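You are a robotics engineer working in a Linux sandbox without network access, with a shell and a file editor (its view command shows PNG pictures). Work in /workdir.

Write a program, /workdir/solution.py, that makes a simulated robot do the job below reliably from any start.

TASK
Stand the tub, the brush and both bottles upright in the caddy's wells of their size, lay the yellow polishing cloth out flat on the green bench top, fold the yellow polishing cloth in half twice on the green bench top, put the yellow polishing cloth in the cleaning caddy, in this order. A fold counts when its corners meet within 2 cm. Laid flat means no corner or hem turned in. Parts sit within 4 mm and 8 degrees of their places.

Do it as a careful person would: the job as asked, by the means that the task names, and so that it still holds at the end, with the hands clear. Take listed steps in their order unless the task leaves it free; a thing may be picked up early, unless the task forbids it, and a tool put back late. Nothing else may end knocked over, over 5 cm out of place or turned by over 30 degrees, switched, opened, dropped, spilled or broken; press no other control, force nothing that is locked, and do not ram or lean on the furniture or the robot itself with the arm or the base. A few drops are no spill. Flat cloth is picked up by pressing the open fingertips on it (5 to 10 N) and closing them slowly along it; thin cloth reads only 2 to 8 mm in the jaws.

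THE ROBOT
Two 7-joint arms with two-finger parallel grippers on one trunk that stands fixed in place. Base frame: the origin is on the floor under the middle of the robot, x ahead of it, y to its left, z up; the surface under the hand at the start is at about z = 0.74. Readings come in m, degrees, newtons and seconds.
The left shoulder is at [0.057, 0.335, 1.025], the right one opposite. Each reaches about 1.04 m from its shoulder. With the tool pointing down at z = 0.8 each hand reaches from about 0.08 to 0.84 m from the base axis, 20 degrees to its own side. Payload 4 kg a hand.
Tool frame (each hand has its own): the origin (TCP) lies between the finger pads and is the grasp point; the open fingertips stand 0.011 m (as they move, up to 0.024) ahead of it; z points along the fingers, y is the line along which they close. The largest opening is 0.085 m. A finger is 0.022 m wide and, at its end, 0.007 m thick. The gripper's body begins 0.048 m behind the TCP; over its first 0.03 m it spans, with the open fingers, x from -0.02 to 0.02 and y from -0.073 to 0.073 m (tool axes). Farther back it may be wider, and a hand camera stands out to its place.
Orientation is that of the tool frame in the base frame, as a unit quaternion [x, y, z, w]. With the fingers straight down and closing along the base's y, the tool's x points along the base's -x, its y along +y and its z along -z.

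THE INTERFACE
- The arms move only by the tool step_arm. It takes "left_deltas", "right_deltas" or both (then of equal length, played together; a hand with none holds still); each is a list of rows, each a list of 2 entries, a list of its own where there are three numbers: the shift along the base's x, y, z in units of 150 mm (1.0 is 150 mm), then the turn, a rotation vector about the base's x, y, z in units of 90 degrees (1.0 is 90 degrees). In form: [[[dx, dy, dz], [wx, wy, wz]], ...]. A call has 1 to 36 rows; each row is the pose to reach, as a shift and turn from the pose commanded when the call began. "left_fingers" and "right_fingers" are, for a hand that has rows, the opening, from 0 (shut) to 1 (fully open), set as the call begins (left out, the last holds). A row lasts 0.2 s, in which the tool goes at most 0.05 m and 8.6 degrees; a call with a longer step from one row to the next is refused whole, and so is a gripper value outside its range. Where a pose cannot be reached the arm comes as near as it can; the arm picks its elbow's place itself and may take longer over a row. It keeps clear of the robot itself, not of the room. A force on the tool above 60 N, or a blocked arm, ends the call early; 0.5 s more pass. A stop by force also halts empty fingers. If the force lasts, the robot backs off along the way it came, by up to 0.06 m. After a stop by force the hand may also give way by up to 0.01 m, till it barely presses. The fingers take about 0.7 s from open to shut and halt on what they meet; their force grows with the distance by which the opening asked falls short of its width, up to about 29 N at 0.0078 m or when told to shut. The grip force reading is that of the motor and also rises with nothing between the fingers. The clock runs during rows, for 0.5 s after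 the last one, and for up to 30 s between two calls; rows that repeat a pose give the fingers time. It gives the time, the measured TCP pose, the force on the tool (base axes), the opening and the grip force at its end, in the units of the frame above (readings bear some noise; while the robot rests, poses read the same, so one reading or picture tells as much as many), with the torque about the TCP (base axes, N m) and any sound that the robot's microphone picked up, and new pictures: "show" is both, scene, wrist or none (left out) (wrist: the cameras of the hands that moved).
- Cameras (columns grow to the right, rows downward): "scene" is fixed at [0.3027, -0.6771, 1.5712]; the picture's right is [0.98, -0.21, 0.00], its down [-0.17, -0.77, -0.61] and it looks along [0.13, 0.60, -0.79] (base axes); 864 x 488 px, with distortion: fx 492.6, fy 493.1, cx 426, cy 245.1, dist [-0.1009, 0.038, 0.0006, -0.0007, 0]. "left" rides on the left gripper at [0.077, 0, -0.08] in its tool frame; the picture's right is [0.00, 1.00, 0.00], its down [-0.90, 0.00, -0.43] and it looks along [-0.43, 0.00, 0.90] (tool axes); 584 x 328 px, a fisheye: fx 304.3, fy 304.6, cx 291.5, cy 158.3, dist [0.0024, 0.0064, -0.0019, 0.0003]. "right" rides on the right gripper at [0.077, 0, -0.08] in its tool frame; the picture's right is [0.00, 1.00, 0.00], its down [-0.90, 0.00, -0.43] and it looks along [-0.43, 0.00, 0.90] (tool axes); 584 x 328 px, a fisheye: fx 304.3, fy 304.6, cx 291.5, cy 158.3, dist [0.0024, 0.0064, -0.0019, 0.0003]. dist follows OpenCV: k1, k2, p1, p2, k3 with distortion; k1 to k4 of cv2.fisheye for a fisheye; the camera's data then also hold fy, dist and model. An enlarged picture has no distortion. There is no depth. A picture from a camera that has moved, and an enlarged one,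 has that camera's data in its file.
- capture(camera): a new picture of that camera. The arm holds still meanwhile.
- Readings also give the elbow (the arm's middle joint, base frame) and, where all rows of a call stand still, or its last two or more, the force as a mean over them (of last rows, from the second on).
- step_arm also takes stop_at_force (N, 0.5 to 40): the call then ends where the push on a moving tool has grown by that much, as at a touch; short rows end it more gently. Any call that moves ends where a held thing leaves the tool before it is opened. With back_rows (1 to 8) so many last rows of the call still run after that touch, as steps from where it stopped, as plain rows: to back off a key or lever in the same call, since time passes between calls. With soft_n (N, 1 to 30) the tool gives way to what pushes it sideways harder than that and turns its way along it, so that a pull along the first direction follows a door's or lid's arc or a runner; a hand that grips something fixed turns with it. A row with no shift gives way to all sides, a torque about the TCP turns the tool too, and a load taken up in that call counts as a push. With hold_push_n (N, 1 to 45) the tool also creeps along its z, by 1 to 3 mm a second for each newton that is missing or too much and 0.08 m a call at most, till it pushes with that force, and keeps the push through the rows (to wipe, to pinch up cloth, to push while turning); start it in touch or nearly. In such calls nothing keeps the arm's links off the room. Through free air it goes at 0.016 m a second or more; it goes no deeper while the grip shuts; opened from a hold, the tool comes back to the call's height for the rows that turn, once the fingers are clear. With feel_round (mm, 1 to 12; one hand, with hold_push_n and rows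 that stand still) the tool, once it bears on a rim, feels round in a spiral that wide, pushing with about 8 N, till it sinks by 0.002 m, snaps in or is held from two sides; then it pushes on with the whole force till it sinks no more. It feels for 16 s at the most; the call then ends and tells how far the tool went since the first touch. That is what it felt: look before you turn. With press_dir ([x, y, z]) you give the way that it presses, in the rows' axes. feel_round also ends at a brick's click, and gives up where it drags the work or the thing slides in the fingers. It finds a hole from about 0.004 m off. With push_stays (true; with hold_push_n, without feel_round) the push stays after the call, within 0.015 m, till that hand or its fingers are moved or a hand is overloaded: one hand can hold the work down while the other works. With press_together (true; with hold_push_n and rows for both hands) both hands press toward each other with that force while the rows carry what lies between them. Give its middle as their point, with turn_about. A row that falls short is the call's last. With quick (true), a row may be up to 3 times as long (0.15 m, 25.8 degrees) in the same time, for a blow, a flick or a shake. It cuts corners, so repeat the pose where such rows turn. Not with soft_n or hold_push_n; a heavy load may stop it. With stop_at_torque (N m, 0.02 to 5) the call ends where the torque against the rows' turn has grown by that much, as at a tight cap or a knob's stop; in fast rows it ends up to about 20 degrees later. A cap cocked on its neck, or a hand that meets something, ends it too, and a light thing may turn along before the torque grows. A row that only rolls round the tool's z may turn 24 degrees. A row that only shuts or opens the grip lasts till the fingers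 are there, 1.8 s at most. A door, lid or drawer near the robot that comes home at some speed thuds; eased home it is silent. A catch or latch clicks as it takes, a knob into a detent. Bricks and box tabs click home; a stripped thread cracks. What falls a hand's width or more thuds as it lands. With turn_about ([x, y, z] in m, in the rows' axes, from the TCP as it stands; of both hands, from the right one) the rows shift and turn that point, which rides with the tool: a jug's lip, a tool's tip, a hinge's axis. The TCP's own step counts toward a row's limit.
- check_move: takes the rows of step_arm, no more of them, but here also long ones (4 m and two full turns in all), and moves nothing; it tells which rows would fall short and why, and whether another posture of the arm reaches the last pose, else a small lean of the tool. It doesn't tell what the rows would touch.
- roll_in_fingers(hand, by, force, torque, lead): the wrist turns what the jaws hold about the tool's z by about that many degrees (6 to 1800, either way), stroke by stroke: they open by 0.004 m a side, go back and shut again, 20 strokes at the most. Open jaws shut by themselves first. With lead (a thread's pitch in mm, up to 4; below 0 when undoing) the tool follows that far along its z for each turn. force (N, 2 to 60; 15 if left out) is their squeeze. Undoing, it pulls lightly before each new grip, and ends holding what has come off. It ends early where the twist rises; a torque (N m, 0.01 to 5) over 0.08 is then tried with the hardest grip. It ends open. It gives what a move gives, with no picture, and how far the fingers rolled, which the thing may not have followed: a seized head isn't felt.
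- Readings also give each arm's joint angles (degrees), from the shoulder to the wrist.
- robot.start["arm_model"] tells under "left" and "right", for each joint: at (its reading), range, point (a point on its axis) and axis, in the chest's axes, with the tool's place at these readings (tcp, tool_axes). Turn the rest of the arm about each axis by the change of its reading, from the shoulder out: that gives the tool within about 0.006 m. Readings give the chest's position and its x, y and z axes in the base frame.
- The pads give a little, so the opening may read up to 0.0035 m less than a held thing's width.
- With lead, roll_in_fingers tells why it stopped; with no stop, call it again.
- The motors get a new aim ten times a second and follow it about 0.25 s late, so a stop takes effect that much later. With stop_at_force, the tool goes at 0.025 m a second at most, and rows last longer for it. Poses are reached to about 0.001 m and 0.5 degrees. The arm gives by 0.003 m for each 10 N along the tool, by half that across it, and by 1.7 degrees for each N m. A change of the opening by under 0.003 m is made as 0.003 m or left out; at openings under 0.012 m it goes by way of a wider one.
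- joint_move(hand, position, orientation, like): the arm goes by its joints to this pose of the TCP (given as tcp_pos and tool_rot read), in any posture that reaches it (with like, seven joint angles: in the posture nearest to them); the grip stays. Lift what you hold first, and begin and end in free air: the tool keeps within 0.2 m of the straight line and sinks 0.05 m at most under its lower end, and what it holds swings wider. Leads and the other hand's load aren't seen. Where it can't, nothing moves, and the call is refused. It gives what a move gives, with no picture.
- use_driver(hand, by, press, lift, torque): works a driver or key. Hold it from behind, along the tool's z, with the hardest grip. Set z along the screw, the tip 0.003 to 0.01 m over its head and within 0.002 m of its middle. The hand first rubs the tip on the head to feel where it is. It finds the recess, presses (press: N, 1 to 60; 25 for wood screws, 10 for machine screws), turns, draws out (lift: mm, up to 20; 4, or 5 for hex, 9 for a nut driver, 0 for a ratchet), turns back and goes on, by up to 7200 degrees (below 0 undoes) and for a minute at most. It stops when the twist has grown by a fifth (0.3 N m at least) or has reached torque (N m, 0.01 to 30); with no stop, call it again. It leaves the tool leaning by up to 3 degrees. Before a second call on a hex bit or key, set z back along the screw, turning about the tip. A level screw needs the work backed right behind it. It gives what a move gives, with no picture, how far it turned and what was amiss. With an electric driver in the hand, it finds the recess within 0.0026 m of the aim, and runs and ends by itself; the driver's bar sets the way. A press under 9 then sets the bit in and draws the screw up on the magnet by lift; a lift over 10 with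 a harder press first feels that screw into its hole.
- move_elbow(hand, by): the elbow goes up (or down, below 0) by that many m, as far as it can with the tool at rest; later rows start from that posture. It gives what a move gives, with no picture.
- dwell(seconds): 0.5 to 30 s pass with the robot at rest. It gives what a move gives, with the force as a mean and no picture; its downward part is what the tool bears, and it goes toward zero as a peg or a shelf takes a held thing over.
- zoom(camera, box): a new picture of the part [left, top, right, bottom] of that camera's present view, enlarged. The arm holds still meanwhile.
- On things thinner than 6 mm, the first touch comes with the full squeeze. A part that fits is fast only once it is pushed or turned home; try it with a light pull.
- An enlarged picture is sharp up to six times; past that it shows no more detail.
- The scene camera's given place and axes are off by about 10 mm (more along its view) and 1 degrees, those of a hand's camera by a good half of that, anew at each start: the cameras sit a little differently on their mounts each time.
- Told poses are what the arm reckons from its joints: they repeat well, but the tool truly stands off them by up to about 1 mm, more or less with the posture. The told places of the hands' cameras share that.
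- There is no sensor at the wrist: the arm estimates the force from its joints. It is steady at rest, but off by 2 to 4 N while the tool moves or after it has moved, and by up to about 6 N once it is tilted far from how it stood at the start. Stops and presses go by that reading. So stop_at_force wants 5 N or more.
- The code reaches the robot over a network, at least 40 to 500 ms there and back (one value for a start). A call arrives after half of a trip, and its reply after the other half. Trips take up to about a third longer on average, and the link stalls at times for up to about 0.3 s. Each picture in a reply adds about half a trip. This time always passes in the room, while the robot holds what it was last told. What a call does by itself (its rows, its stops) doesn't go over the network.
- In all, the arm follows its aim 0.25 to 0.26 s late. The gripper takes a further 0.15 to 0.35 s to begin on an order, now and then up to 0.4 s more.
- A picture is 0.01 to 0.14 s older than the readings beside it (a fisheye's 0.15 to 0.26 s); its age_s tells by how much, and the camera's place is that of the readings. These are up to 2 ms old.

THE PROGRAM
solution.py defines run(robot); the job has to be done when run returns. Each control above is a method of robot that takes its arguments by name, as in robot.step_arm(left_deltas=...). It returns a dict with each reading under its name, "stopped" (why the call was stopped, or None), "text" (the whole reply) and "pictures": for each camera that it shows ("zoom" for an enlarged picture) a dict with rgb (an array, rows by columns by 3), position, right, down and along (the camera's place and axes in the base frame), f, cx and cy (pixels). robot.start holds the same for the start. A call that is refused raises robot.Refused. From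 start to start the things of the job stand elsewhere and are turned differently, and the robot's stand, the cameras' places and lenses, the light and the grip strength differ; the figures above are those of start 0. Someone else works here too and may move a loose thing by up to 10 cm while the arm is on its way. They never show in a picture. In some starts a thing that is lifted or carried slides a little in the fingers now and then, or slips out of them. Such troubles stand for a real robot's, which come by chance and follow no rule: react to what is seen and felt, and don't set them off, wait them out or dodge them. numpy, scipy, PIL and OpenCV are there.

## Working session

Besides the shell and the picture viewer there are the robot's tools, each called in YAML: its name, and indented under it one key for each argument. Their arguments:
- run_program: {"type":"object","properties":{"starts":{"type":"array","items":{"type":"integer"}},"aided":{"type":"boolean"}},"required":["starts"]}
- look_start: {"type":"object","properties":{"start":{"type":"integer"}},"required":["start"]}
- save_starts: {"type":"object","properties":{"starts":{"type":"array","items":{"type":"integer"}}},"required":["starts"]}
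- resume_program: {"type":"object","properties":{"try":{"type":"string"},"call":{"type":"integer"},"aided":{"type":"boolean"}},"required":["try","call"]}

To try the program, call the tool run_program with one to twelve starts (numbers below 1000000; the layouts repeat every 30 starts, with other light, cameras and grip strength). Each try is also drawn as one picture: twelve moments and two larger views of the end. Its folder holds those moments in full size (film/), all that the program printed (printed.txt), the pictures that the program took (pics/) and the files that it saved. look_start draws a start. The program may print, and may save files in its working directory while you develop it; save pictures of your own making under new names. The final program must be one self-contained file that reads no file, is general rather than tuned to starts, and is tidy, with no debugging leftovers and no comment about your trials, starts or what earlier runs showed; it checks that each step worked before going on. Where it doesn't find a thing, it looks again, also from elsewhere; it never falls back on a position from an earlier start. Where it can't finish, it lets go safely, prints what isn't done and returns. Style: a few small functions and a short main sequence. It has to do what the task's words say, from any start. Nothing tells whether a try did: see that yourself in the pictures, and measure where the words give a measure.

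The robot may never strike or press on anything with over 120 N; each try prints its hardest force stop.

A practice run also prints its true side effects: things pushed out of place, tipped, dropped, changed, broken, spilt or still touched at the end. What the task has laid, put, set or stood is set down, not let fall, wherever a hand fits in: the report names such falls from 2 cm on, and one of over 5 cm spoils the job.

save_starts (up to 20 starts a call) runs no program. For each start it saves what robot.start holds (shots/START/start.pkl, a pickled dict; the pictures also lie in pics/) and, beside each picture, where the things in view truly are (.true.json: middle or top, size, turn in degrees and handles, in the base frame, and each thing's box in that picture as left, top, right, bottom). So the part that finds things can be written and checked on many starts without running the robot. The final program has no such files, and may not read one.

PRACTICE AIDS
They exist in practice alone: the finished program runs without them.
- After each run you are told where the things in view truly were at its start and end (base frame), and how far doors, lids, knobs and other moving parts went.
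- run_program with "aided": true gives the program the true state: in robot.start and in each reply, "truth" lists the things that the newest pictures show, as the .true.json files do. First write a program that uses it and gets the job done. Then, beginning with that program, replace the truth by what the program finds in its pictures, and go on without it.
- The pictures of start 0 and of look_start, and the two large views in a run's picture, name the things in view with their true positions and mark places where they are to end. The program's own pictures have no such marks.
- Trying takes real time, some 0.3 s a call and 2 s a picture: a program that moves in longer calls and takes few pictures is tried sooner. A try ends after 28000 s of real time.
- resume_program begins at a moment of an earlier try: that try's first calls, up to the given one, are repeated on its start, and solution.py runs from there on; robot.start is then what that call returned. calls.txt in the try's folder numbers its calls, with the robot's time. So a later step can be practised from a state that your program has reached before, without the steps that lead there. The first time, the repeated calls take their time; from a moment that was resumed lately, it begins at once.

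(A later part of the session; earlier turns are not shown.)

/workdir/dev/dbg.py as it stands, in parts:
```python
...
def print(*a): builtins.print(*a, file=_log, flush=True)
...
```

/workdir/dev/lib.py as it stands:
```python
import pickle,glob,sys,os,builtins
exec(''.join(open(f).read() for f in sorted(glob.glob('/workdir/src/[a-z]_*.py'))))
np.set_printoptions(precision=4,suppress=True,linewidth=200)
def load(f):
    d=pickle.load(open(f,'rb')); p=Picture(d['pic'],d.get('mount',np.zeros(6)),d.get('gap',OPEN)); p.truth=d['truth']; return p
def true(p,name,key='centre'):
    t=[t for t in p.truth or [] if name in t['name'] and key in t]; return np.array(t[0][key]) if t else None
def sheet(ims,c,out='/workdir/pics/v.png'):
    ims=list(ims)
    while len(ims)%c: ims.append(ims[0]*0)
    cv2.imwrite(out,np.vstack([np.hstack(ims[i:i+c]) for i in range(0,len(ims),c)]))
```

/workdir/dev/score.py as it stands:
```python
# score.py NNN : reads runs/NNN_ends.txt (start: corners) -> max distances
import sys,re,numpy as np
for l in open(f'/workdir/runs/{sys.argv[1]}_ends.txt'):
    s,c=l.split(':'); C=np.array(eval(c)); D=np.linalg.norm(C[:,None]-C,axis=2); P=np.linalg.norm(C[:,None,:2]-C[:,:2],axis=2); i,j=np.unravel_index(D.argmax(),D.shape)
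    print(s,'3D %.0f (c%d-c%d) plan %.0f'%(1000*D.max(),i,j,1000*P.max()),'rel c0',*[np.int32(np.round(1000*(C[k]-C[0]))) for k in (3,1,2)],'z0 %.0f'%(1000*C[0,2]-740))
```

run_program:
  starts: [331,334,336,339,340,343,344,345,346,347,349,350]

```text
start 331: the program ran to its end; ended at 486 s after 196 calls; force stops 0; side effects: none; picture: runs/060_start331/film.png
truly, at the start (base frame, m): cleaning caddy middle [0.447, 0.107, 0.754], turned -92.0 degrees; green swab tub middle [0.26, 0.197, 0.78], turned -94.0 degrees; blue screen spray middle [0.251, 0.067, 0.792], turned -94.0 degrees; red keyboard brush middle [0.255, 0.129, 0.78], turned -94.0 degrees; orange dropper bottle middle [0.248, 0.009, 0.779], turned -94.0 degrees; yellow polishing cloth middle [0.395, -0.287, 0.759], its own corners [[0.462, -0.31, 0.741], [0.472, -0.216, 0.741], [0.305, -0.304, 0.741], [0.391, -0.413, 0.741]], 25% lying open; green bench top top [0.53, -0.305, 0.74], turned -90.0 degrees; cleaning caddy top [0.448, 0.141, 0.744], turned -92.0 degrees; bottle tray middle [0.254, 0.109, 0.744], turned -94.0 degrees
truly, at the end (base frame, m): cleaning caddy middle [0.447, 0.107, 0.754], turned -92.0 degrees; green swab tub middle [0.52, -0.004, 0.78], turned -94.0 degrees; blue screen spray middle [0.457, -0.003, 0.792], turned -94.0 degrees; red keyboard brush middle [0.403, -0.001, 0.78], turned -94.0 degrees; orange dropper bottle middle [0.356, 0.0, 0.779], turned -94.0 degrees; yellow polishing cloth middle [0.486, 0.155, 0.751], its own corners [[0.55, 0.084, 0.763], [0.55, 0.076, 0.774], [0.547, 0.074, 0.771], [0.55, 0.085, 0.758]], 24% lying open; green bench top top [0.53, -0.305, 0.74], turned -90.0 degrees; cleaning caddy top [0.448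, 0.141, 0.744], turned -92.0 degrees; bottle tray middle [0.254, 0.109, 0.744], turned -94.0 degrees
The items stand in their wells and the folded cloth lies in the caddy.

start 334: the program ran to its end; ended at 497 s after 200 calls; force stops 0; side effects: none; picture: runs/060_start334/film.png
truly, at the start (base frame, m): cleaning caddy middle [0.44, 0.063, 0.754], turned -92.0 degrees; green swab tub middle [0.258, 0.167, 0.78], turned -92.0 degrees; blue screen spray middle [0.252, 0.037, 0.792], turned -92.0 degrees; red keyboard brush middle [0.255, 0.099, 0.78], turned -92.0 degrees; orange dropper bottle middle [0.25, -0.021, 0.779], turned -92.0 degrees; yellow polishing cloth middle [0.395, -0.337, 0.759], its own corners [[0.462, -0.36, 0.741], [0.472, -0.266, 0.741], [0.305, -0.354, 0.741], [0.391, -0.463, 0.741]], 25% lying open; green bench top top [0.53, -0.355, 0.74], turned -90.0 degrees; cleaning caddy top [0.441, 0.097, 0.744], turned -92.0 degrees; bottle tray middle [0.254, 0.079, 0.744], turned -92.0 degrees
truly, at the end (base frame, m): cleaning caddy middle [0.44, 0.064, 0.754], turned -92.0 degrees; green swab tub middle [0.513, -0.048, 0.78], turned -93.0 degrees; blue screen spray middle [0.45, -0.046, 0.792], turned -93.0 degrees; red keyboard brush middle [0.396, -0.044, 0.78], turned -93.0 degrees; orange dropper bottle middle [0.349, -0.043, 0.779], turned -92.0 degrees; yellow polishing cloth middle [0.477, 0.108, 0.751], its own corners [[0.542, 0.025, 0.761], [0.538, 0.033, 0.769], [0.544, 0.04, 0.771], [0.54, 0.03, 0.756]], 24% lying open; green bench top top [0.53, -0.355, 0.74], turned -90.0 degrees; cleaning caddy top [0.441, 0.098, 0.744], turned -92.0 degrees; bottle tray middle [0.254, 0.079, 0.744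], turned -92.0 degrees
The items stand in their wells and the folded cloth lies in the caddy.

start 336: the program ran to its end; ended at 456 s after 199 calls; force stops 0; side effects: none; picture: runs/060_start336/film.png
truly, at the start (base frame, m): cleaning caddy middle [0.549, 0.181, 0.754], turned -90.0 degrees; green swab tub middle [0.351, 0.28, 0.78], turned -88.0 degrees; blue screen spray middle [0.355, 0.15, 0.792], turned -88.0 degrees; red keyboard brush middle [0.353, 0.212, 0.78], turned -88.0 degrees; orange dropper bottle middle [0.357, 0.092, 0.779], turned -88.0 degrees; yellow polishing cloth middle [0.495, -0.237, 0.759], its own corners [[0.562, -0.26, 0.741], [0.572, -0.166, 0.741], [0.405, -0.254, 0.741], [0.491, -0.363, 0.741]], 25% lying open; green bench top top [0.63, -0.255, 0.74], turned -90.0 degrees; cleaning caddy top [0.549, 0.215, 0.744], turned -90.0 degrees; bottle tray middle [0.353, 0.192, 0.744], turned -88.0 degrees
truly, at the end (base frame, m): cleaning caddy middle [0.549, 0.18, 0.754], turned -90.0 degrees; green swab tub middle [0.626, 0.071, 0.78], turned -88.0 degrees; blue screen spray middle [0.562, 0.07, 0.792], turned -88.0 degrees; red keyboard brush middle [0.507, 0.07, 0.78], turned -88.0 degrees; orange dropper bottle middle [0.461, 0.07, 0.779], turned -89.0 degrees; yellow polishing cloth middle [0.589, 0.227, 0.751], its own corners [[0.65, 0.152, 0.772], [0.651, 0.161, 0.778], [0.647, 0.152, 0.765], [0.652, 0.158, 0.77]], 23% lying open; green bench top top [0.63, -0.255, 0.74], turned -90.0 degrees; cleaning caddy top [0.549, 0.214, 0.744], turned -90.0 degrees; bottle tray middle [0.353, 0.192, 0.744], turned -88.0 degrees
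The items stand in their wells and the folded cloth lies in the caddy.

start 339: the program ran to its end; ended at 464 s after 193 calls; force stops 0; side effects: none; picture: runs/060_start339/film.png
truly, at the start (base frame, m): cleaning caddy middle [0.502, 0.157, 0.754], turned -88.0 degrees; green swab tub middle [0.311, 0.287, 0.78], turned -88.0 degrees; blue screen spray middle [0.315, 0.157, 0.792], turned -88.0 degrees; red keyboard brush middle [0.313, 0.219, 0.78], turned -88.0 degrees; orange dropper bottle middle [0.317, 0.099, 0.779], turned -88.0 degrees; yellow polishing cloth middle [0.445, -0.237, 0.759], its own corners [[0.512, -0.26, 0.741], [0.522, -0.166, 0.741], [0.355, -0.254, 0.741], [0.441, -0.363, 0.741]], 25% lying open; green bench top top [0.58, -0.255, 0.74], turned -90.0 degrees; cleaning caddy top [0.501, 0.191, 0.744], turned -88.0 degrees; bottle tray middle [0.314, 0.199, 0.744], turned -88.0 degrees
truly, at the end (base frame, m): cleaning caddy middle [0.502, 0.158, 0.754], turned -88.0 degrees; green swab tub middle [0.581, 0.05, 0.78], turned -89.0 degrees; blue screen spray middle [0.517, 0.049, 0.792], turned -89.0 degrees; red keyboard brush middle [0.462, 0.048, 0.78], turned -88.0 degrees; orange dropper bottle middle [0.417, 0.047, 0.779], turned -89.0 degrees; yellow polishing cloth middle [0.543, 0.2, 0.751], its own corners [[0.604, 0.124, 0.771], [0.602, 0.131, 0.778], [0.6, 0.128, 0.772], [0.606, 0.132, 0.771]], 22% lying open; green bench top top [0.58, -0.255, 0.74], turned -90.0 degrees; cleaning caddy top [0.501, 0.192, 0.744], turned -88.0 degrees; bottle tray middle [0.314, 0.199, 0.744], turned -88.0 degrees
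The items stand in their wells and the folded cloth lies in the caddy.

start 340: the program ran to its end; ended at 444 s after 196 calls; force stops 0; side effects: none; picture: runs/060_start340/film.png
truly, at the start (base frame, m): cleaning caddy middle [0.437, 0.266, 0.754], turned -90.0 degrees; green swab tub middle [0.263, 0.325, 0.78], turned -89.0 degrees; blue screen spray middle [0.265, 0.195, 0.792], turned -89.0 degrees; red keyboard brush middle [0.264, 0.257, 0.78], turned -89.0 degrees; orange dropper bottle middle [0.266, 0.137, 0.779], turned -89.0 degrees; yellow polishing cloth middle [0.395, -0.187, 0.759], its own corners [[0.462, -0.21, 0.741], [0.472, -0.116, 0.741], [0.305, -0.204, 0.741], [0.391, -0.313, 0.741]], 25% lying open; green bench top top [0.53, -0.205, 0.74], turned -90.0 degrees; cleaning caddy top [0.437, 0.3, 0.744], turned -90.0 degrees; bottle tray middle [0.264, 0.237, 0.744], turned -89.0 degrees
truly, at the end (base frame, m): cleaning caddy middle [0.437, 0.266, 0.754], turned -90.0 degrees; green swab tub middle [0.513, 0.156, 0.78], turned -89.0 degrees; blue screen spray middle [0.45, 0.157, 0.792], turned -89.0 degrees; red keyboard brush middle [0.395, 0.156, 0.78], turned -89.0 degrees; orange dropper bottle middle [0.349, 0.156, 0.779], turned -89.0 degrees; yellow polishing cloth middle [0.476, 0.312, 0.751], its own corners [[0.539, 0.236, 0.769], [0.535, 0.246, 0.781], [0.536, 0.241, 0.769], [0.54, 0.244, 0.768]], 24% lying open; green bench top top [0.53, -0.205, 0.74], turned -90.0 degrees; cleaning caddy top [0.437, 0.3, 0.744], turned -90.0 degrees; bottle tray middle [0.264, 0.237, 0.744], turned -89.0 degrees
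The items stand in their wells and the folded cloth lies in the caddy.

start 343: the program ran to its end; ended at 468 s after 193 calls; force stops 0; side effects: none; picture: runs/060_start343/film.png
truly, at the start (base frame, m): cleaning caddy middle [0.495, 0.158, 0.754], turned -91.0 degrees; green swab tub middle [0.308, 0.288, 0.78], turned -89.0 degrees; blue screen spray middle [0.309, 0.158, 0.792], turned -89.0 degrees; red keyboard brush middle [0.308, 0.22, 0.78], turned -89.0 degrees; orange dropper bottle middle [0.309, 0.1, 0.779], turned -89.0 degrees; yellow polishing cloth middle [0.445, -0.237, 0.759], its own corners [[0.512, -0.26, 0.741], [0.522, -0.166, 0.741], [0.355, -0.254, 0.741], [0.441, -0.363, 0.741]], 25% lying open; green bench top top [0.58, -0.255, 0.74], turned -90.0 degrees; cleaning caddy top [0.495, 0.192, 0.744], turned -91.0 degrees; bottle tray middle [0.308, 0.2, 0.744], turned -89.0 degrees
truly, at the end (base frame, m): cleaning caddy middle [0.495, 0.158, 0.754], turned -91.0 degrees; green swab tub middle [0.568, 0.046, 0.78], turned -90.0 degrees; blue screen spray middle [0.504, 0.048, 0.792], turned -90.0 degrees; red keyboard brush middle [0.449, 0.049, 0.78], turned -90.0 degrees; orange dropper bottle middle [0.405, 0.05, 0.779], turned -90.0 degrees; yellow polishing cloth middle [0.534, 0.206, 0.75], its own corners [[0.596, 0.129, 0.769], [0.594, 0.135, 0.777], [0.592, 0.136, 0.769], [0.597, 0.133, 0.764]], 24% lying open; green bench top top [0.58, -0.255, 0.74], turned -90.0 degrees; cleaning caddy top [0.495, 0.192, 0.744], turned -91.0 degrees; bottle tray middle [0.308, 0.2, 0.744], turned -89.0 degrees
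The items stand in their wells and the folded cloth lies in the caddy.

start 344: the program ran to its end; ended at 945 s after 387 calls; force stops 0; side effects: none; picture: runs/060_start344/film.png
truly, at the start (base frame, m): cleaning caddy middle [0.444, 0.074, 0.754], turned -91.0 degrees; green swab tub middle [0.265, 0.16, 0.78], turned -96.0 degrees; blue screen spray middle [0.251, 0.03, 0.792], turned -96.0 degrees; red keyboard brush middle [0.257, 0.092, 0.78], turned -96.0 degrees; orange dropper bottle middle [0.244, -0.027, 0.779], turned -96.0 degrees; yellow polishing cloth middle [0.395, -0.337, 0.759], its own corners [[0.462, -0.36, 0.741], [0.472, -0.266, 0.741], [0.305, -0.354, 0.741], [0.391, -0.463, 0.741]], 25% lying open; green bench top top [0.53, -0.355, 0.74], turned -90.0 degrees; cleaning caddy top [0.445, 0.108, 0.744], turned -91.0 degrees; bottle tray middle [0.255, 0.072, 0.744], turned -96.0 degrees
truly, at the end (base frame, m): cleaning caddy middle [0.444, 0.074, 0.754], turned -91.0 degrees; green swab tub middle [0.52, -0.037, 0.78], turned -96.0 degrees; blue screen spray middle [0.455, -0.036, 0.792], turned -96.0 degrees; red keyboard brush middle [0.401, -0.035, 0.78], turned -96.0 degrees; orange dropper bottle middle [0.355, -0.035, 0.779], turned -96.0 degrees; yellow polishing cloth middle [0.455, -0.263, 0.743], its own corners [[0.319, -0.432, 0.746], [0.346, -0.146, 0.75], [0.593, -0.093, 0.753], [0.603, -0.385, 0.741]], 93% lying open; green bench top top [0.53, -0.355, 0.74], turned -90.0 degrees; cleaning caddy top [0.445, 0.108, 0.744], turned -91.0 degrees
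Trying again: stopped in row 27 (right hand): the held thing left the tool; the commanded pose is now the measured one
Trying again: a pinch took no cloth
Trying again: a pinch took no cloth
Not done: laying out, folding and stowing the cloth (the cloth's steps kept failing).

start 345: the program ran to its end; ended at 485 s after 202 calls; force stops 0; side effects: none; picture: runs/060_start345/film.png
truly, at the start (base frame, m): cleaning caddy middle [0.499, 0.114, 0.754], turned -90.0 degrees; green swab tub middle [0.323, 0.199, 0.78], turned -91.0 degrees; blue screen spray middle [0.32, 0.069, 0.792], turned -91.0 degrees; red keyboard brush middle [0.322, 0.131, 0.78], turned -91.0 degrees; orange dropper bottle middle [0.319, 0.011, 0.779], turned -91.0 degrees; yellow polishing cloth middle [0.445, -0.287, 0.759], its own corners [[0.512, -0.31, 0.741], [0.522, -0.216, 0.741], [0.355, -0.304, 0.741], [0.441, -0.413, 0.741]], 25% lying open; green bench top top [0.58, -0.305, 0.74], turned -90.0 degrees; cleaning caddy top [0.499, 0.148, 0.744], turned -90.0 degrees; bottle tray middle [0.321, 0.111, 0.744], turned -91.0 degrees
truly, at the end (base frame, m): cleaning caddy middle [0.499, 0.114, 0.754], turned -90.0 degrees; green swab tub middle [0.575, 0.005, 0.78], turned -92.0 degrees; blue screen spray middle [0.512, 0.005, 0.792], turned -91.0 degrees; red keyboard brush middle [0.457, 0.005, 0.78], turned -91.0 degrees; orange dropper bottle middle [0.411, 0.005, 0.779], turned -92.0 degrees; yellow polishing cloth middle [0.542, 0.154, 0.752], its own corners [[0.601, 0.079, 0.774], [0.594, 0.086, 0.776], [0.596, 0.079, 0.771], [0.603, 0.079, 0.771]], 23% lying open; green bench top top [0.58, -0.305, 0.74], turned -90.0 degrees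; cleaning caddy top [0.5, 0.148, 0.744], turned -90.0 degrees; bottle tray middle [0.321, 0.111, 0.744], turned -91.0 degrees
The items stand in their wells and the folded cloth lies in the caddy.

start 346: the program ran to its end; ended at 460 s after 196 calls; force stops 0; side effects: none; picture: runs/060_start346/film.png
truly, at the start (base frame, m): cleaning caddy middle [0.449, 0.189, 0.754], turned -92.0 degrees; green swab tub middle [0.268, 0.269, 0.78], turned -97.0 degrees; blue screen spray middle [0.253, 0.14, 0.792], turned -97.0 degrees; red keyboard brush middle [0.26, 0.202, 0.78], turned -97.0 degrees; orange dropper bottle middle [0.247, 0.083, 0.779], turned -97.0 degrees; yellow polishing cloth middle [0.395, -0.237, 0.759], its own corners [[0.462, -0.26, 0.741], [0.472, -0.166, 0.741], [0.305, -0.254, 0.741], [0.391, -0.363, 0.741]], 25% lying open; green bench top top [0.53, -0.255, 0.74], turned -90.0 degrees; cleaning caddy top [0.45, 0.223, 0.744], turned -92.0 degrees; bottle tray middle [0.258, 0.182, 0.744], turned -97.0 degrees
truly, at the end (base frame, m): cleaning caddy middle [0.449, 0.189, 0.754], turned -92.0 degrees; green swab tub middle [0.522, 0.077, 0.78], turned -97.0 degrees; blue screen spray middle [0.457, 0.079, 0.792], turned -97.0 degrees; red keyboard brush middle [0.404, 0.08, 0.78], turned -97.0 degrees; orange dropper bottle middle [0.357, 0.082, 0.779], turned -96.0 degrees; yellow polishing cloth middle [0.489, 0.232, 0.751], its own corners [[0.55, 0.155, 0.766], [0.549, 0.165, 0.783], [0.54, 0.16, 0.773], [0.551, 0.16, 0.762]], 24% lying open; green bench top top [0.53, -0.255, 0.74], turned -90.0 degrees; cleaning caddy top [0.45, 0.223, 0.744], turned -92.0 degrees; bottle tray middle [0.258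, 0.182, 0.744], turned -97.0 degrees
The items stand in their wells and the folded cloth lies in the caddy.

start 347: the program ran to its end; ended at 483 s after 193 calls; force stops 0; side effects: none; picture: runs/060_start347/film.png
truly, at the start (base frame, m): cleaning caddy middle [0.543, 0.222, 0.754], turned -87.0 degrees; green swab tub middle [0.362, 0.31, 0.78], turned -94.0 degrees; blue screen spray middle [0.353, 0.18, 0.792], turned -94.0 degrees; red keyboard brush middle [0.357, 0.242, 0.78], turned -94.0 degrees; orange dropper bottle middle [0.349, 0.123, 0.779], turned -94.0 degrees; yellow polishing cloth middle [0.495, -0.187, 0.759], its own corners [[0.562, -0.21, 0.741], [0.572, -0.116, 0.741], [0.405, -0.204, 0.741], [0.491, -0.313, 0.741]], 25% lying open; green bench top top [0.63, -0.205, 0.74], turned -90.0 degrees; cleaning caddy top [0.542, 0.255, 0.744], turned -87.0 degrees; bottle tray middle [0.356, 0.222, 0.744], turned -94.0 degrees
truly, at the end (base frame, m): cleaning caddy middle [0.543, 0.221, 0.754], turned -87.0 degrees; green swab tub middle [0.625, 0.115, 0.78], turned -96.0 degrees; blue screen spray middle [0.559, 0.112, 0.792], turned -97.0 degrees; red keyboard brush middle [0.506, 0.109, 0.78], turned -94.0 degrees; orange dropper bottle middle [0.46, 0.107, 0.779], turned -94.0 degrees; yellow polishing cloth middle [0.584, 0.274, 0.755], its own corners [[0.648, 0.2, 0.77], [0.646, 0.201, 0.778], [0.645, 0.195, 0.763], [0.64, 0.231, 0.785]], 22% lying open; green bench top top [0.63, -0.205, 0.74], turned -90.0 degrees; cleaning caddy top [0.542, 0.255, 0.744], turned -87.0 degrees; bottle tray middle [0.356, 0.222, 0.744], turned -94.0 degrees
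The items stand in their wells and the folded cloth lies in the caddy.

start 349: the program ran to its end; ended at 498 s after 202 calls; force stops 0; side effects: none; picture: runs/060_start349/film.png
truly, at the start (base frame, m): cleaning caddy middle [0.545, 0.138, 0.754], turned -92.0 degrees; green swab tub middle [0.369, 0.236, 0.78], turned -91.0 degrees; blue screen spray middle [0.367, 0.106, 0.792], turned -91.0 degrees; red keyboard brush middle [0.368, 0.168, 0.78], turned -91.0 degrees; orange dropper bottle middle [0.366, 0.048, 0.779], turned -91.0 degrees; yellow polishing cloth middle [0.495, -0.287, 0.759], its own corners [[0.562, -0.31, 0.741], [0.572, -0.216, 0.741], [0.405, -0.304, 0.741], [0.491, -0.413, 0.741]], 25% lying open; green bench top top [0.63, -0.305, 0.74], turned -90.0 degrees; cleaning caddy top [0.547, 0.172, 0.744], turned -92.0 degrees; bottle tray middle [0.368, 0.148, 0.744], turned -91.0 degrees
truly, at the end (base frame, m): cleaning caddy middle [0.545, 0.138, 0.754], turned -92.0 degrees; green swab tub middle [0.617, 0.025, 0.78], turned -91.0 degrees; blue screen spray middle [0.552, 0.028, 0.792], turned -91.0 degrees; red keyboard brush middle [0.499, 0.03, 0.78], turned -91.0 degrees; orange dropper bottle middle [0.453, 0.032, 0.779], turned -91.0 degrees; yellow polishing cloth middle [0.589, 0.186, 0.751], its own corners [[0.646, 0.111, 0.771], [0.643, 0.111, 0.782], [0.639, 0.117, 0.776], [0.648, 0.117, 0.769]], 23% lying open; green bench top top [0.63, -0.305, 0.74], turned -90.0 degrees; cleaning caddy top [0.547, 0.172, 0.744], turned -92.0 degrees; bottle tray middle [0.368, 0.148, 0.744], turned -91.0 degrees
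The items stand in their wells and the folded cloth lies in the caddy.

start 350: the program ran to its end; ended at 488 s after 193 calls; force stops 0; side effects: none; picture: runs/060_start350/film.png
truly, at the start (base frame, m): cleaning caddy middle [0.499, 0.206, 0.754], turned -90.0 degrees; green swab tub middle [0.305, 0.243, 0.78], turned -85.0 degrees; blue screen spray middle [0.315, 0.114, 0.792], turned -85.0 degrees; red keyboard brush middle [0.31, 0.175, 0.78], turned -85.0 degrees; orange dropper bottle middle [0.319, 0.056, 0.779], turned -85.0 degrees; yellow polishing cloth middle [0.445, -0.237, 0.759], its own corners [[0.512, -0.26, 0.741], [0.522, -0.166, 0.741], [0.355, -0.254, 0.741], [0.441, -0.363, 0.741]], 25% lying open; green bench top top [0.58, -0.255, 0.74], turned -90.0 degrees; cleaning caddy top [0.499, 0.24, 0.744], turned -90.0 degrees; bottle tray middle [0.312, 0.155, 0.744], turned -85.0 degrees
truly, at the end (base frame, m): cleaning caddy middle [0.499, 0.205, 0.754], turned -90.0 degrees; green swab tub middle [0.575, 0.095, 0.78], turned -86.0 degrees; blue screen spray middle [0.51, 0.096, 0.792], turned -86.0 degrees; red keyboard brush middle [0.456, 0.095, 0.78], turned -86.0 degrees; orange dropper bottle middle [0.411, 0.095, 0.779], turned -85.0 degrees; yellow polishing cloth middle [0.543, 0.251, 0.752], its own corners [[0.601, 0.172, 0.772], [0.595, 0.183, 0.78], [0.597, 0.183, 0.766], [0.602, 0.176, 0.773]], 23% lying open; green bench top top [0.58, -0.255, 0.74], turned -90.0 degrees; cleaning caddy top [0.499, 0.239, 0.744], turned -90.0 degrees; bottle tray middle [0.312, 0.155, 0.744], turned -85.0 degrees
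The items stand in their wells and the folded cloth lies in the caddy.
```

```bash
cd /workdir && cat > runs/060_ends.txt <<'E'
331:[[0.55, 0.084, 0.763], [0.55, 0.076, 0.774], [0.547, 0.074, 0.771], [0.55, 0.085, 0.758]]
334:[[0.542, 0.025, 0.761], [0.538, 0.033, 0.769], [0.544, 0.04, 0.771], [0.54, 0.03, 0.756]]
336:[[0.65, 0.152, 0.772], [0.651, 0.161, 0.778], [0.647, 0.152, 0.765], [0.652, 0.158, 0.77]]
339:[[0.604, 0.124, 0.771], [0.602, 0.131, 0.778], [0.6, 0.128, 0.772], [0.606, 0.132, 0.771]]
340:[[0.539, 0.236, 0.769], [0.535, 0.246, 0.781], [0.536, 0.241, 0.769], [0.54, 0.244, 0.768]]
343:[[0.596, 0.129, 0.769], [0.594, 0.135, 0.777], [0.592, 0.136, 0.769], [0.597, 0.133, 0.764]]
344:[[0.319, -0.432, 0.746], [0.346, -0.146, 0.75], [0.593, -0.093, 0.753], [0.603, -0.385, 0.741]]
345:[[0.601, 0.079, 0.774], [0.594, 0.086, 0.776], [0.596, 0.079, 0.771], [0.603, 0.079, 0.771]]
346:[[0.55, 0.155, 0.766], [0.549, 0.165, 0.783], [0.54, 0.16, 0.773], [0.551, 0.16, 0.762]]
347:[[0.648, 0.2, 0.77], [0.646, 0.201, 0.778], [0.645, 0.195, 0.763], [0.64, 0.231, 0.785]]
349:[[0.646, 0.111, 0.771], [0.643, 0.111, 0.782], [0.639, 0.117, 0.776], [0.648, 0.117, 0.769]]
350:[[0.601, 0.172, 0.772], [0.595, 0.183, 0.78], [0.597, 0.183, 0.766], [0.602, 0.176, 0.773]]
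E
python3 dev/score.py 060; cat dev/t_fin.py; cat runs/060_start344/printed.txt; ls runs/060_start344/pics | wc -l; ls runs/060_start347/pics | tail -15
```

```text
331 3D 18 (c1-c3) plan 11 rel c0 [ 0  1 -5] [ 0 -8 11] [ -3 -10   8] z0 23
334 3D 18 (c2-c3) plan 15 rel c0 [-2  5 -5] [-4  8  8] [ 2 15 10] z0 21
336 3D 16 (c1-c2) plan 10 rel c0 [ 2  6 -2] [1 9 6] [-3  0 -7] z0 32
339 3D 10 (c0-c1) plan 8 rel c0 [2 8 0] [-2  7  7] [-4  4  1] z0 31
340 3D 16 (c0-c1) plan 11 rel c0 [ 1  8 -1] [-4 10 12] [-3  5  0] z0 29
343 3D 13 (c1-c3) plan 8 rel c0 [ 1  4 -5] [-2  6  8] [-4  7  0] z0 29
344 3D 436 (c0-c2) plan 436 rel c0 [284  47  -5] [ 27 286   4] [274 339   7] z0 6
345 3D 12 (c1-c3) plan 11 rel c0 [ 2  0 -3] [-7  7  2] [-5  0 -3] z0 34
346 3D 22 (c1-c3) plan 11 rel c0 [ 1  5 -4] [-1 10 17] [-10   5   7] z0 26
347 3D 42 (c2-c3) plan 36 rel c0 [-8 31 15] [-2  1  8] [-3 -5 -7] z0 30
349 3D 15 (c1-c3) plan 9 rel c0 [ 2  6 -2] [-3  0 11] [-7  6  5] z0 31
350 3D 15 (c0-c1) plan 13 rel c0 [1 4 1] [-6 11  8] [-4 11 -6] z0 32
# t_fin.py run starts n -> last n distinct program pictures of final-build runs, rectified round the cloth
exec(open('/workdir/dev/lib.py').read()); import json
def loadp(f):
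    j=json.load(open(f[:-4]+'.json')); raw={k:(np.array(v) if isinstance(v,list) else v) for k,v in j.items()}; raw['rgb']=cv2.imread(f)[:,:,::-1].copy(); return Picture(raw)
if __name__=='__main__':
  ims=[]; idx=list(map(int,sys.argv[3].split(','))); W=int(sys.argv[4]) if len(sys.argv)>4 else 300
  for s in sys.argv[2].split(','):
    F=sorted(glob.glob(f'/workdir/runs/{sys.argv[1]}_start{s}/pics/*.png'))
    for i in idx:
        p=loadp(F[i]); t=trace_cloth(p,.746); o=t[0]; c=(o.min(0)+o.max(0))/2; half=max(.12,np.ptp(o,axis=0).max()/2+.02); st=2*half/W
        g=grid(c,half,st)[::-1,::-1]; im=cv2.resize(np.uint8(np.clip(p.sample(p.rgb,g,.746),0,255))[:,:,::-1],(W,W)); q=fit_quad(o)
        cv2.putText(im,f'{s} {os.path.basename(F[i])[:-4]}',(4,14),0,.5,(0,0,255),1); cv2.putText(im,f'{np.int32(q.sides*1000)} {np.int32(q.flaws*1000)}',(4,W-6),0,.42,(255,255,255),1); ims.append(im)
  sheet(ims,int(sys.argv[5]) if len(sys.argv)>5 else len(idx))
Trying again: stopped in row 27 (right hand): the held thing left the tool; the commanded pose is now the measured one
Trying again: a pinch took no cloth
Trying again: a pinch took no cloth
Not done: laying out, folding and stowing the cloth (the cloth's steps kept failing).
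144
185_right.png
193_right.json
193_right.png
205_right.json
205_right.png
208_right.json
208_right.png
211_left.json
211_left.png
227_right.json
227_right.png
232_left.json
232_left.png
234_left.json
234_left.png
```

```bash
cd /workdir && sed -n 95,390p runs/060_start344/calls.txt | cut -c1-150 | awk 'NR%1==0' | head -130; ls runs/060_start344/pics | grep png | tr '\n' ' '
```

```text
95 216.2 s step_arm
96 216.5 s capture
97 225.0 s joint_move
98 228.3 s joint_move
99 229.9 s step_arm
100 230.2 s capture
101 233.8 s joint_move
102 235.4 s step_arm
103 235.7 s capture
104 242.3 s step_arm
105 242.6 s capture
106 244.2 s step_arm
107 245.8 s step_arm
108 247.4 s step_arm
109 253.2 s step_arm
110 254.2 s step_arm
111 257.2 s step_arm
112 260.0 s step_arm
113 266.7 s step_arm
114 268.4 s step_arm
115 274.0 s step_arm
116 275.4 s step_arm
117 277.1 s step_arm
118 278.9 s step_arm
119 280.8 s step_arm
120 286.6 s joint_move
121 289.8 s joint_move
122 291.9 s step_arm
123 292.2 s capture
124 298.7 s step_arm
125 300.4 s step_arm
126 301.9 s step_arm
127 302.9 s step_arm
128 306.1 s step_arm
129 312.4 s step_arm
130 314.1 s step_arm
131 315.7 s step_arm
132 320.5 s joint_move
133 327.2 s step_arm
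134 328.9 s step_arm
135 329.9 s step_arm
136 331.6 s step_arm
137 335.8 s joint_move
138 338.2 s joint_move
139 340.3 s step_arm
140 340.6 s capture
141 349.4 s step_arm
142 350.9 s step_arm
143 351.1 s capture
144 352.9 s step_arm
145 354.5 s step_arm
146 356.1 s step_arm
147 361.9 s step_arm
148 362.9 s step_arm
149 365.7 s step_arm
150 367.4 s step_arm
151 370.5 s step_arm
152 371.9 s step_arm
153 377.4 s step_arm
154 378.8 s step_arm
155 381.5 s step_arm
156 383.3 s step_arm
157 385.2 s step_arm
158 390.8 s joint_move
159 394.0 s joint_move
160 396.1 s step_arm
161 396.4 s capture
162 398.4 s joint_move
163 400.0 s step_arm
164 400.3 s capture
165 402.3 s joint_move
166 403.9 s step_arm
167 404.1 s capture
168 411.2 s step_arm
169 411.5 s capture
170 413.0 s step_arm
171 414.6 s step_arm
172 416.2 s step_arm
173 422.0 s step_arm
174 423.0 s step_arm
175 425.9 s step_arm
176 427.0 s step_arm
177 429.8 s step_arm
178 431.4 s step_arm
179 436.9 s step_arm
180 439.0 s step_arm
181 441.6 s step_arm
182 443.4 s step_arm
183 445.3 s step_arm
184 448.8 s joint_move
185 452.0 s joint_move
186 453.6 s step_arm
187 453.8 s capture
188 455.7 s joint_move
189 457.3 s step_arm
190 457.6 s capture
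191 464.1 s step_arm
192 464.4 s capture
193 466.0 s step_arm
194 467.6 s step_arm
195 469.3 s step_arm
196 475.1 s step_arm
197 476.3 s step_arm
198 479.2 s step_arm
199 480.4 s step_arm
200 485.4 s step_arm
201 487.2 s step_arm
202 492.7 s step_arm
203 494.1 s step_arm
204 495.9 s step_arm
205 497.9 s step_arm
206 499.7 s step_arm
207 503.2 s joint_move
208 506.3 s joint_move
209 507.9 s step_arm
210 508.2 s capture
211 510.2 s joint_move
212 511.8 s step_arm
213 512.1 s capture
214 515.1 s joint_move
215 518.9 s step_arm
216 519.2 s capture
217 525.2 s joint_move
218 531.2 s step_arm
219 532.8 s step_arm
220 538.6 s step_arm
221 540.4 s step_arm
222 541.4 s step_arm
223 548.8 s step_arm
224 550.4 s step_arm
000_left.png 000_right.png 000_scene.png 006_right.png 009_right.png 012_right.png 015_right.png 017_right.png 023_left.png 026_left.png 029_left.png 032_left.png 035_left.png 038_left.png 040_left.png 043_left.png 052_left.png 060_left.png 062_left.png 065_left.png 073_left.png 081_left.png 083_left.png 086_left.png 094_left.png 101_left.png 104_left.png 106_left.png 114_left.png 121_left.png 124_left.png 129_right.png 132_right.png 135_right.png 156_right.png 175_right.png 179_right.png 199_right.png 202_right.png 205_right.png 207_right.png 227_right.png 230_right.png 233_right.png 252_right.png 255_right.png 259_left.png 272_right.png 275_right.png 278_right.png 282_right.png 293_right.png 297_right.png 300_right.png 303_right.png 322_right.png 325_right.png 329_right.png 348_right.png 351_right.png 354_right.png 357_left.png 368_right.png 371_right.png 374_right.png 377_right.png 396_right.png 399_right.png 402_right.png 406_right.png 425_right.png 439_right.png 
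```

```bash
cd /workdir && python3 - <<'E'
import glob,os
F=sorted(glob.glob('runs/060_start344/pics/*.png'))
print([(i,os.path.basename(f)[:-4]) for i,f in enumerate(F) if i>30])
F=sorted(glob.glob('runs/060_start347/pics/*.png'))
print([(i-len(F),os.path.basename(f)[:-4]) for i,f in enumerate(F) if i>28])
E
python3 dev/t_fin.py 060 347,346,345 -10,-9,-7,-5,-4,-2 300 && cp pics/v.png pics/v1.png; python3 dev/t_fin.py 060 344 31,32,33,34,35,36,37,38,39,40,41,42,43,44,45,46,47,48 300 6; cp pics/v.png pics/v2.png
```

```text
[(31, '129_right'), (32, '132_right'), (33, '135_right'), (34, '156_right'), (35, '175_right'), (36, '179_right'), (37, '199_right'), (38, '202_right'), (39, '205_right'), (40, '207_right'), (41, '227_right'), (42, '230_right'), (43, '233_right'), (44, '252_right'), (45, '255_right'), (46, '259_left'), (47, '272_right'), (48, '275_right'), (49, '278_right'), (50, '282_right'), (51, '293_right'), (52, '297_right'), (53, '300_right'), (54, '303_right'), (55, '322_right'), (56, '325_right'), (57, '329_right'), (58, '348_right'), (59, '351_right'), (60, '354_right'), (61, '357_left'), (62, '368_right'), (63, '371_right'), (64, '374_right'), (65, '377_right'), (66, '396_right'), (67, '399_right'), (68, '402_right'), (69, '406_right'), (70, '425_right'), (71, '439_right')]
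[(-15, '121_left'), (-14, '124_left'), (-13, '129_right'), (-12, '131_right'), (-11, '152_right'), (-10, '168_right'), (-9, '183_right'), (-8, '185_right'), (-7, '193_right'), (-6, '205_right'), (-5, '208_right'), (-4, '211_left'), (-3, '227_right'), (-2, '232_left'), (-1, '234_left')]
```

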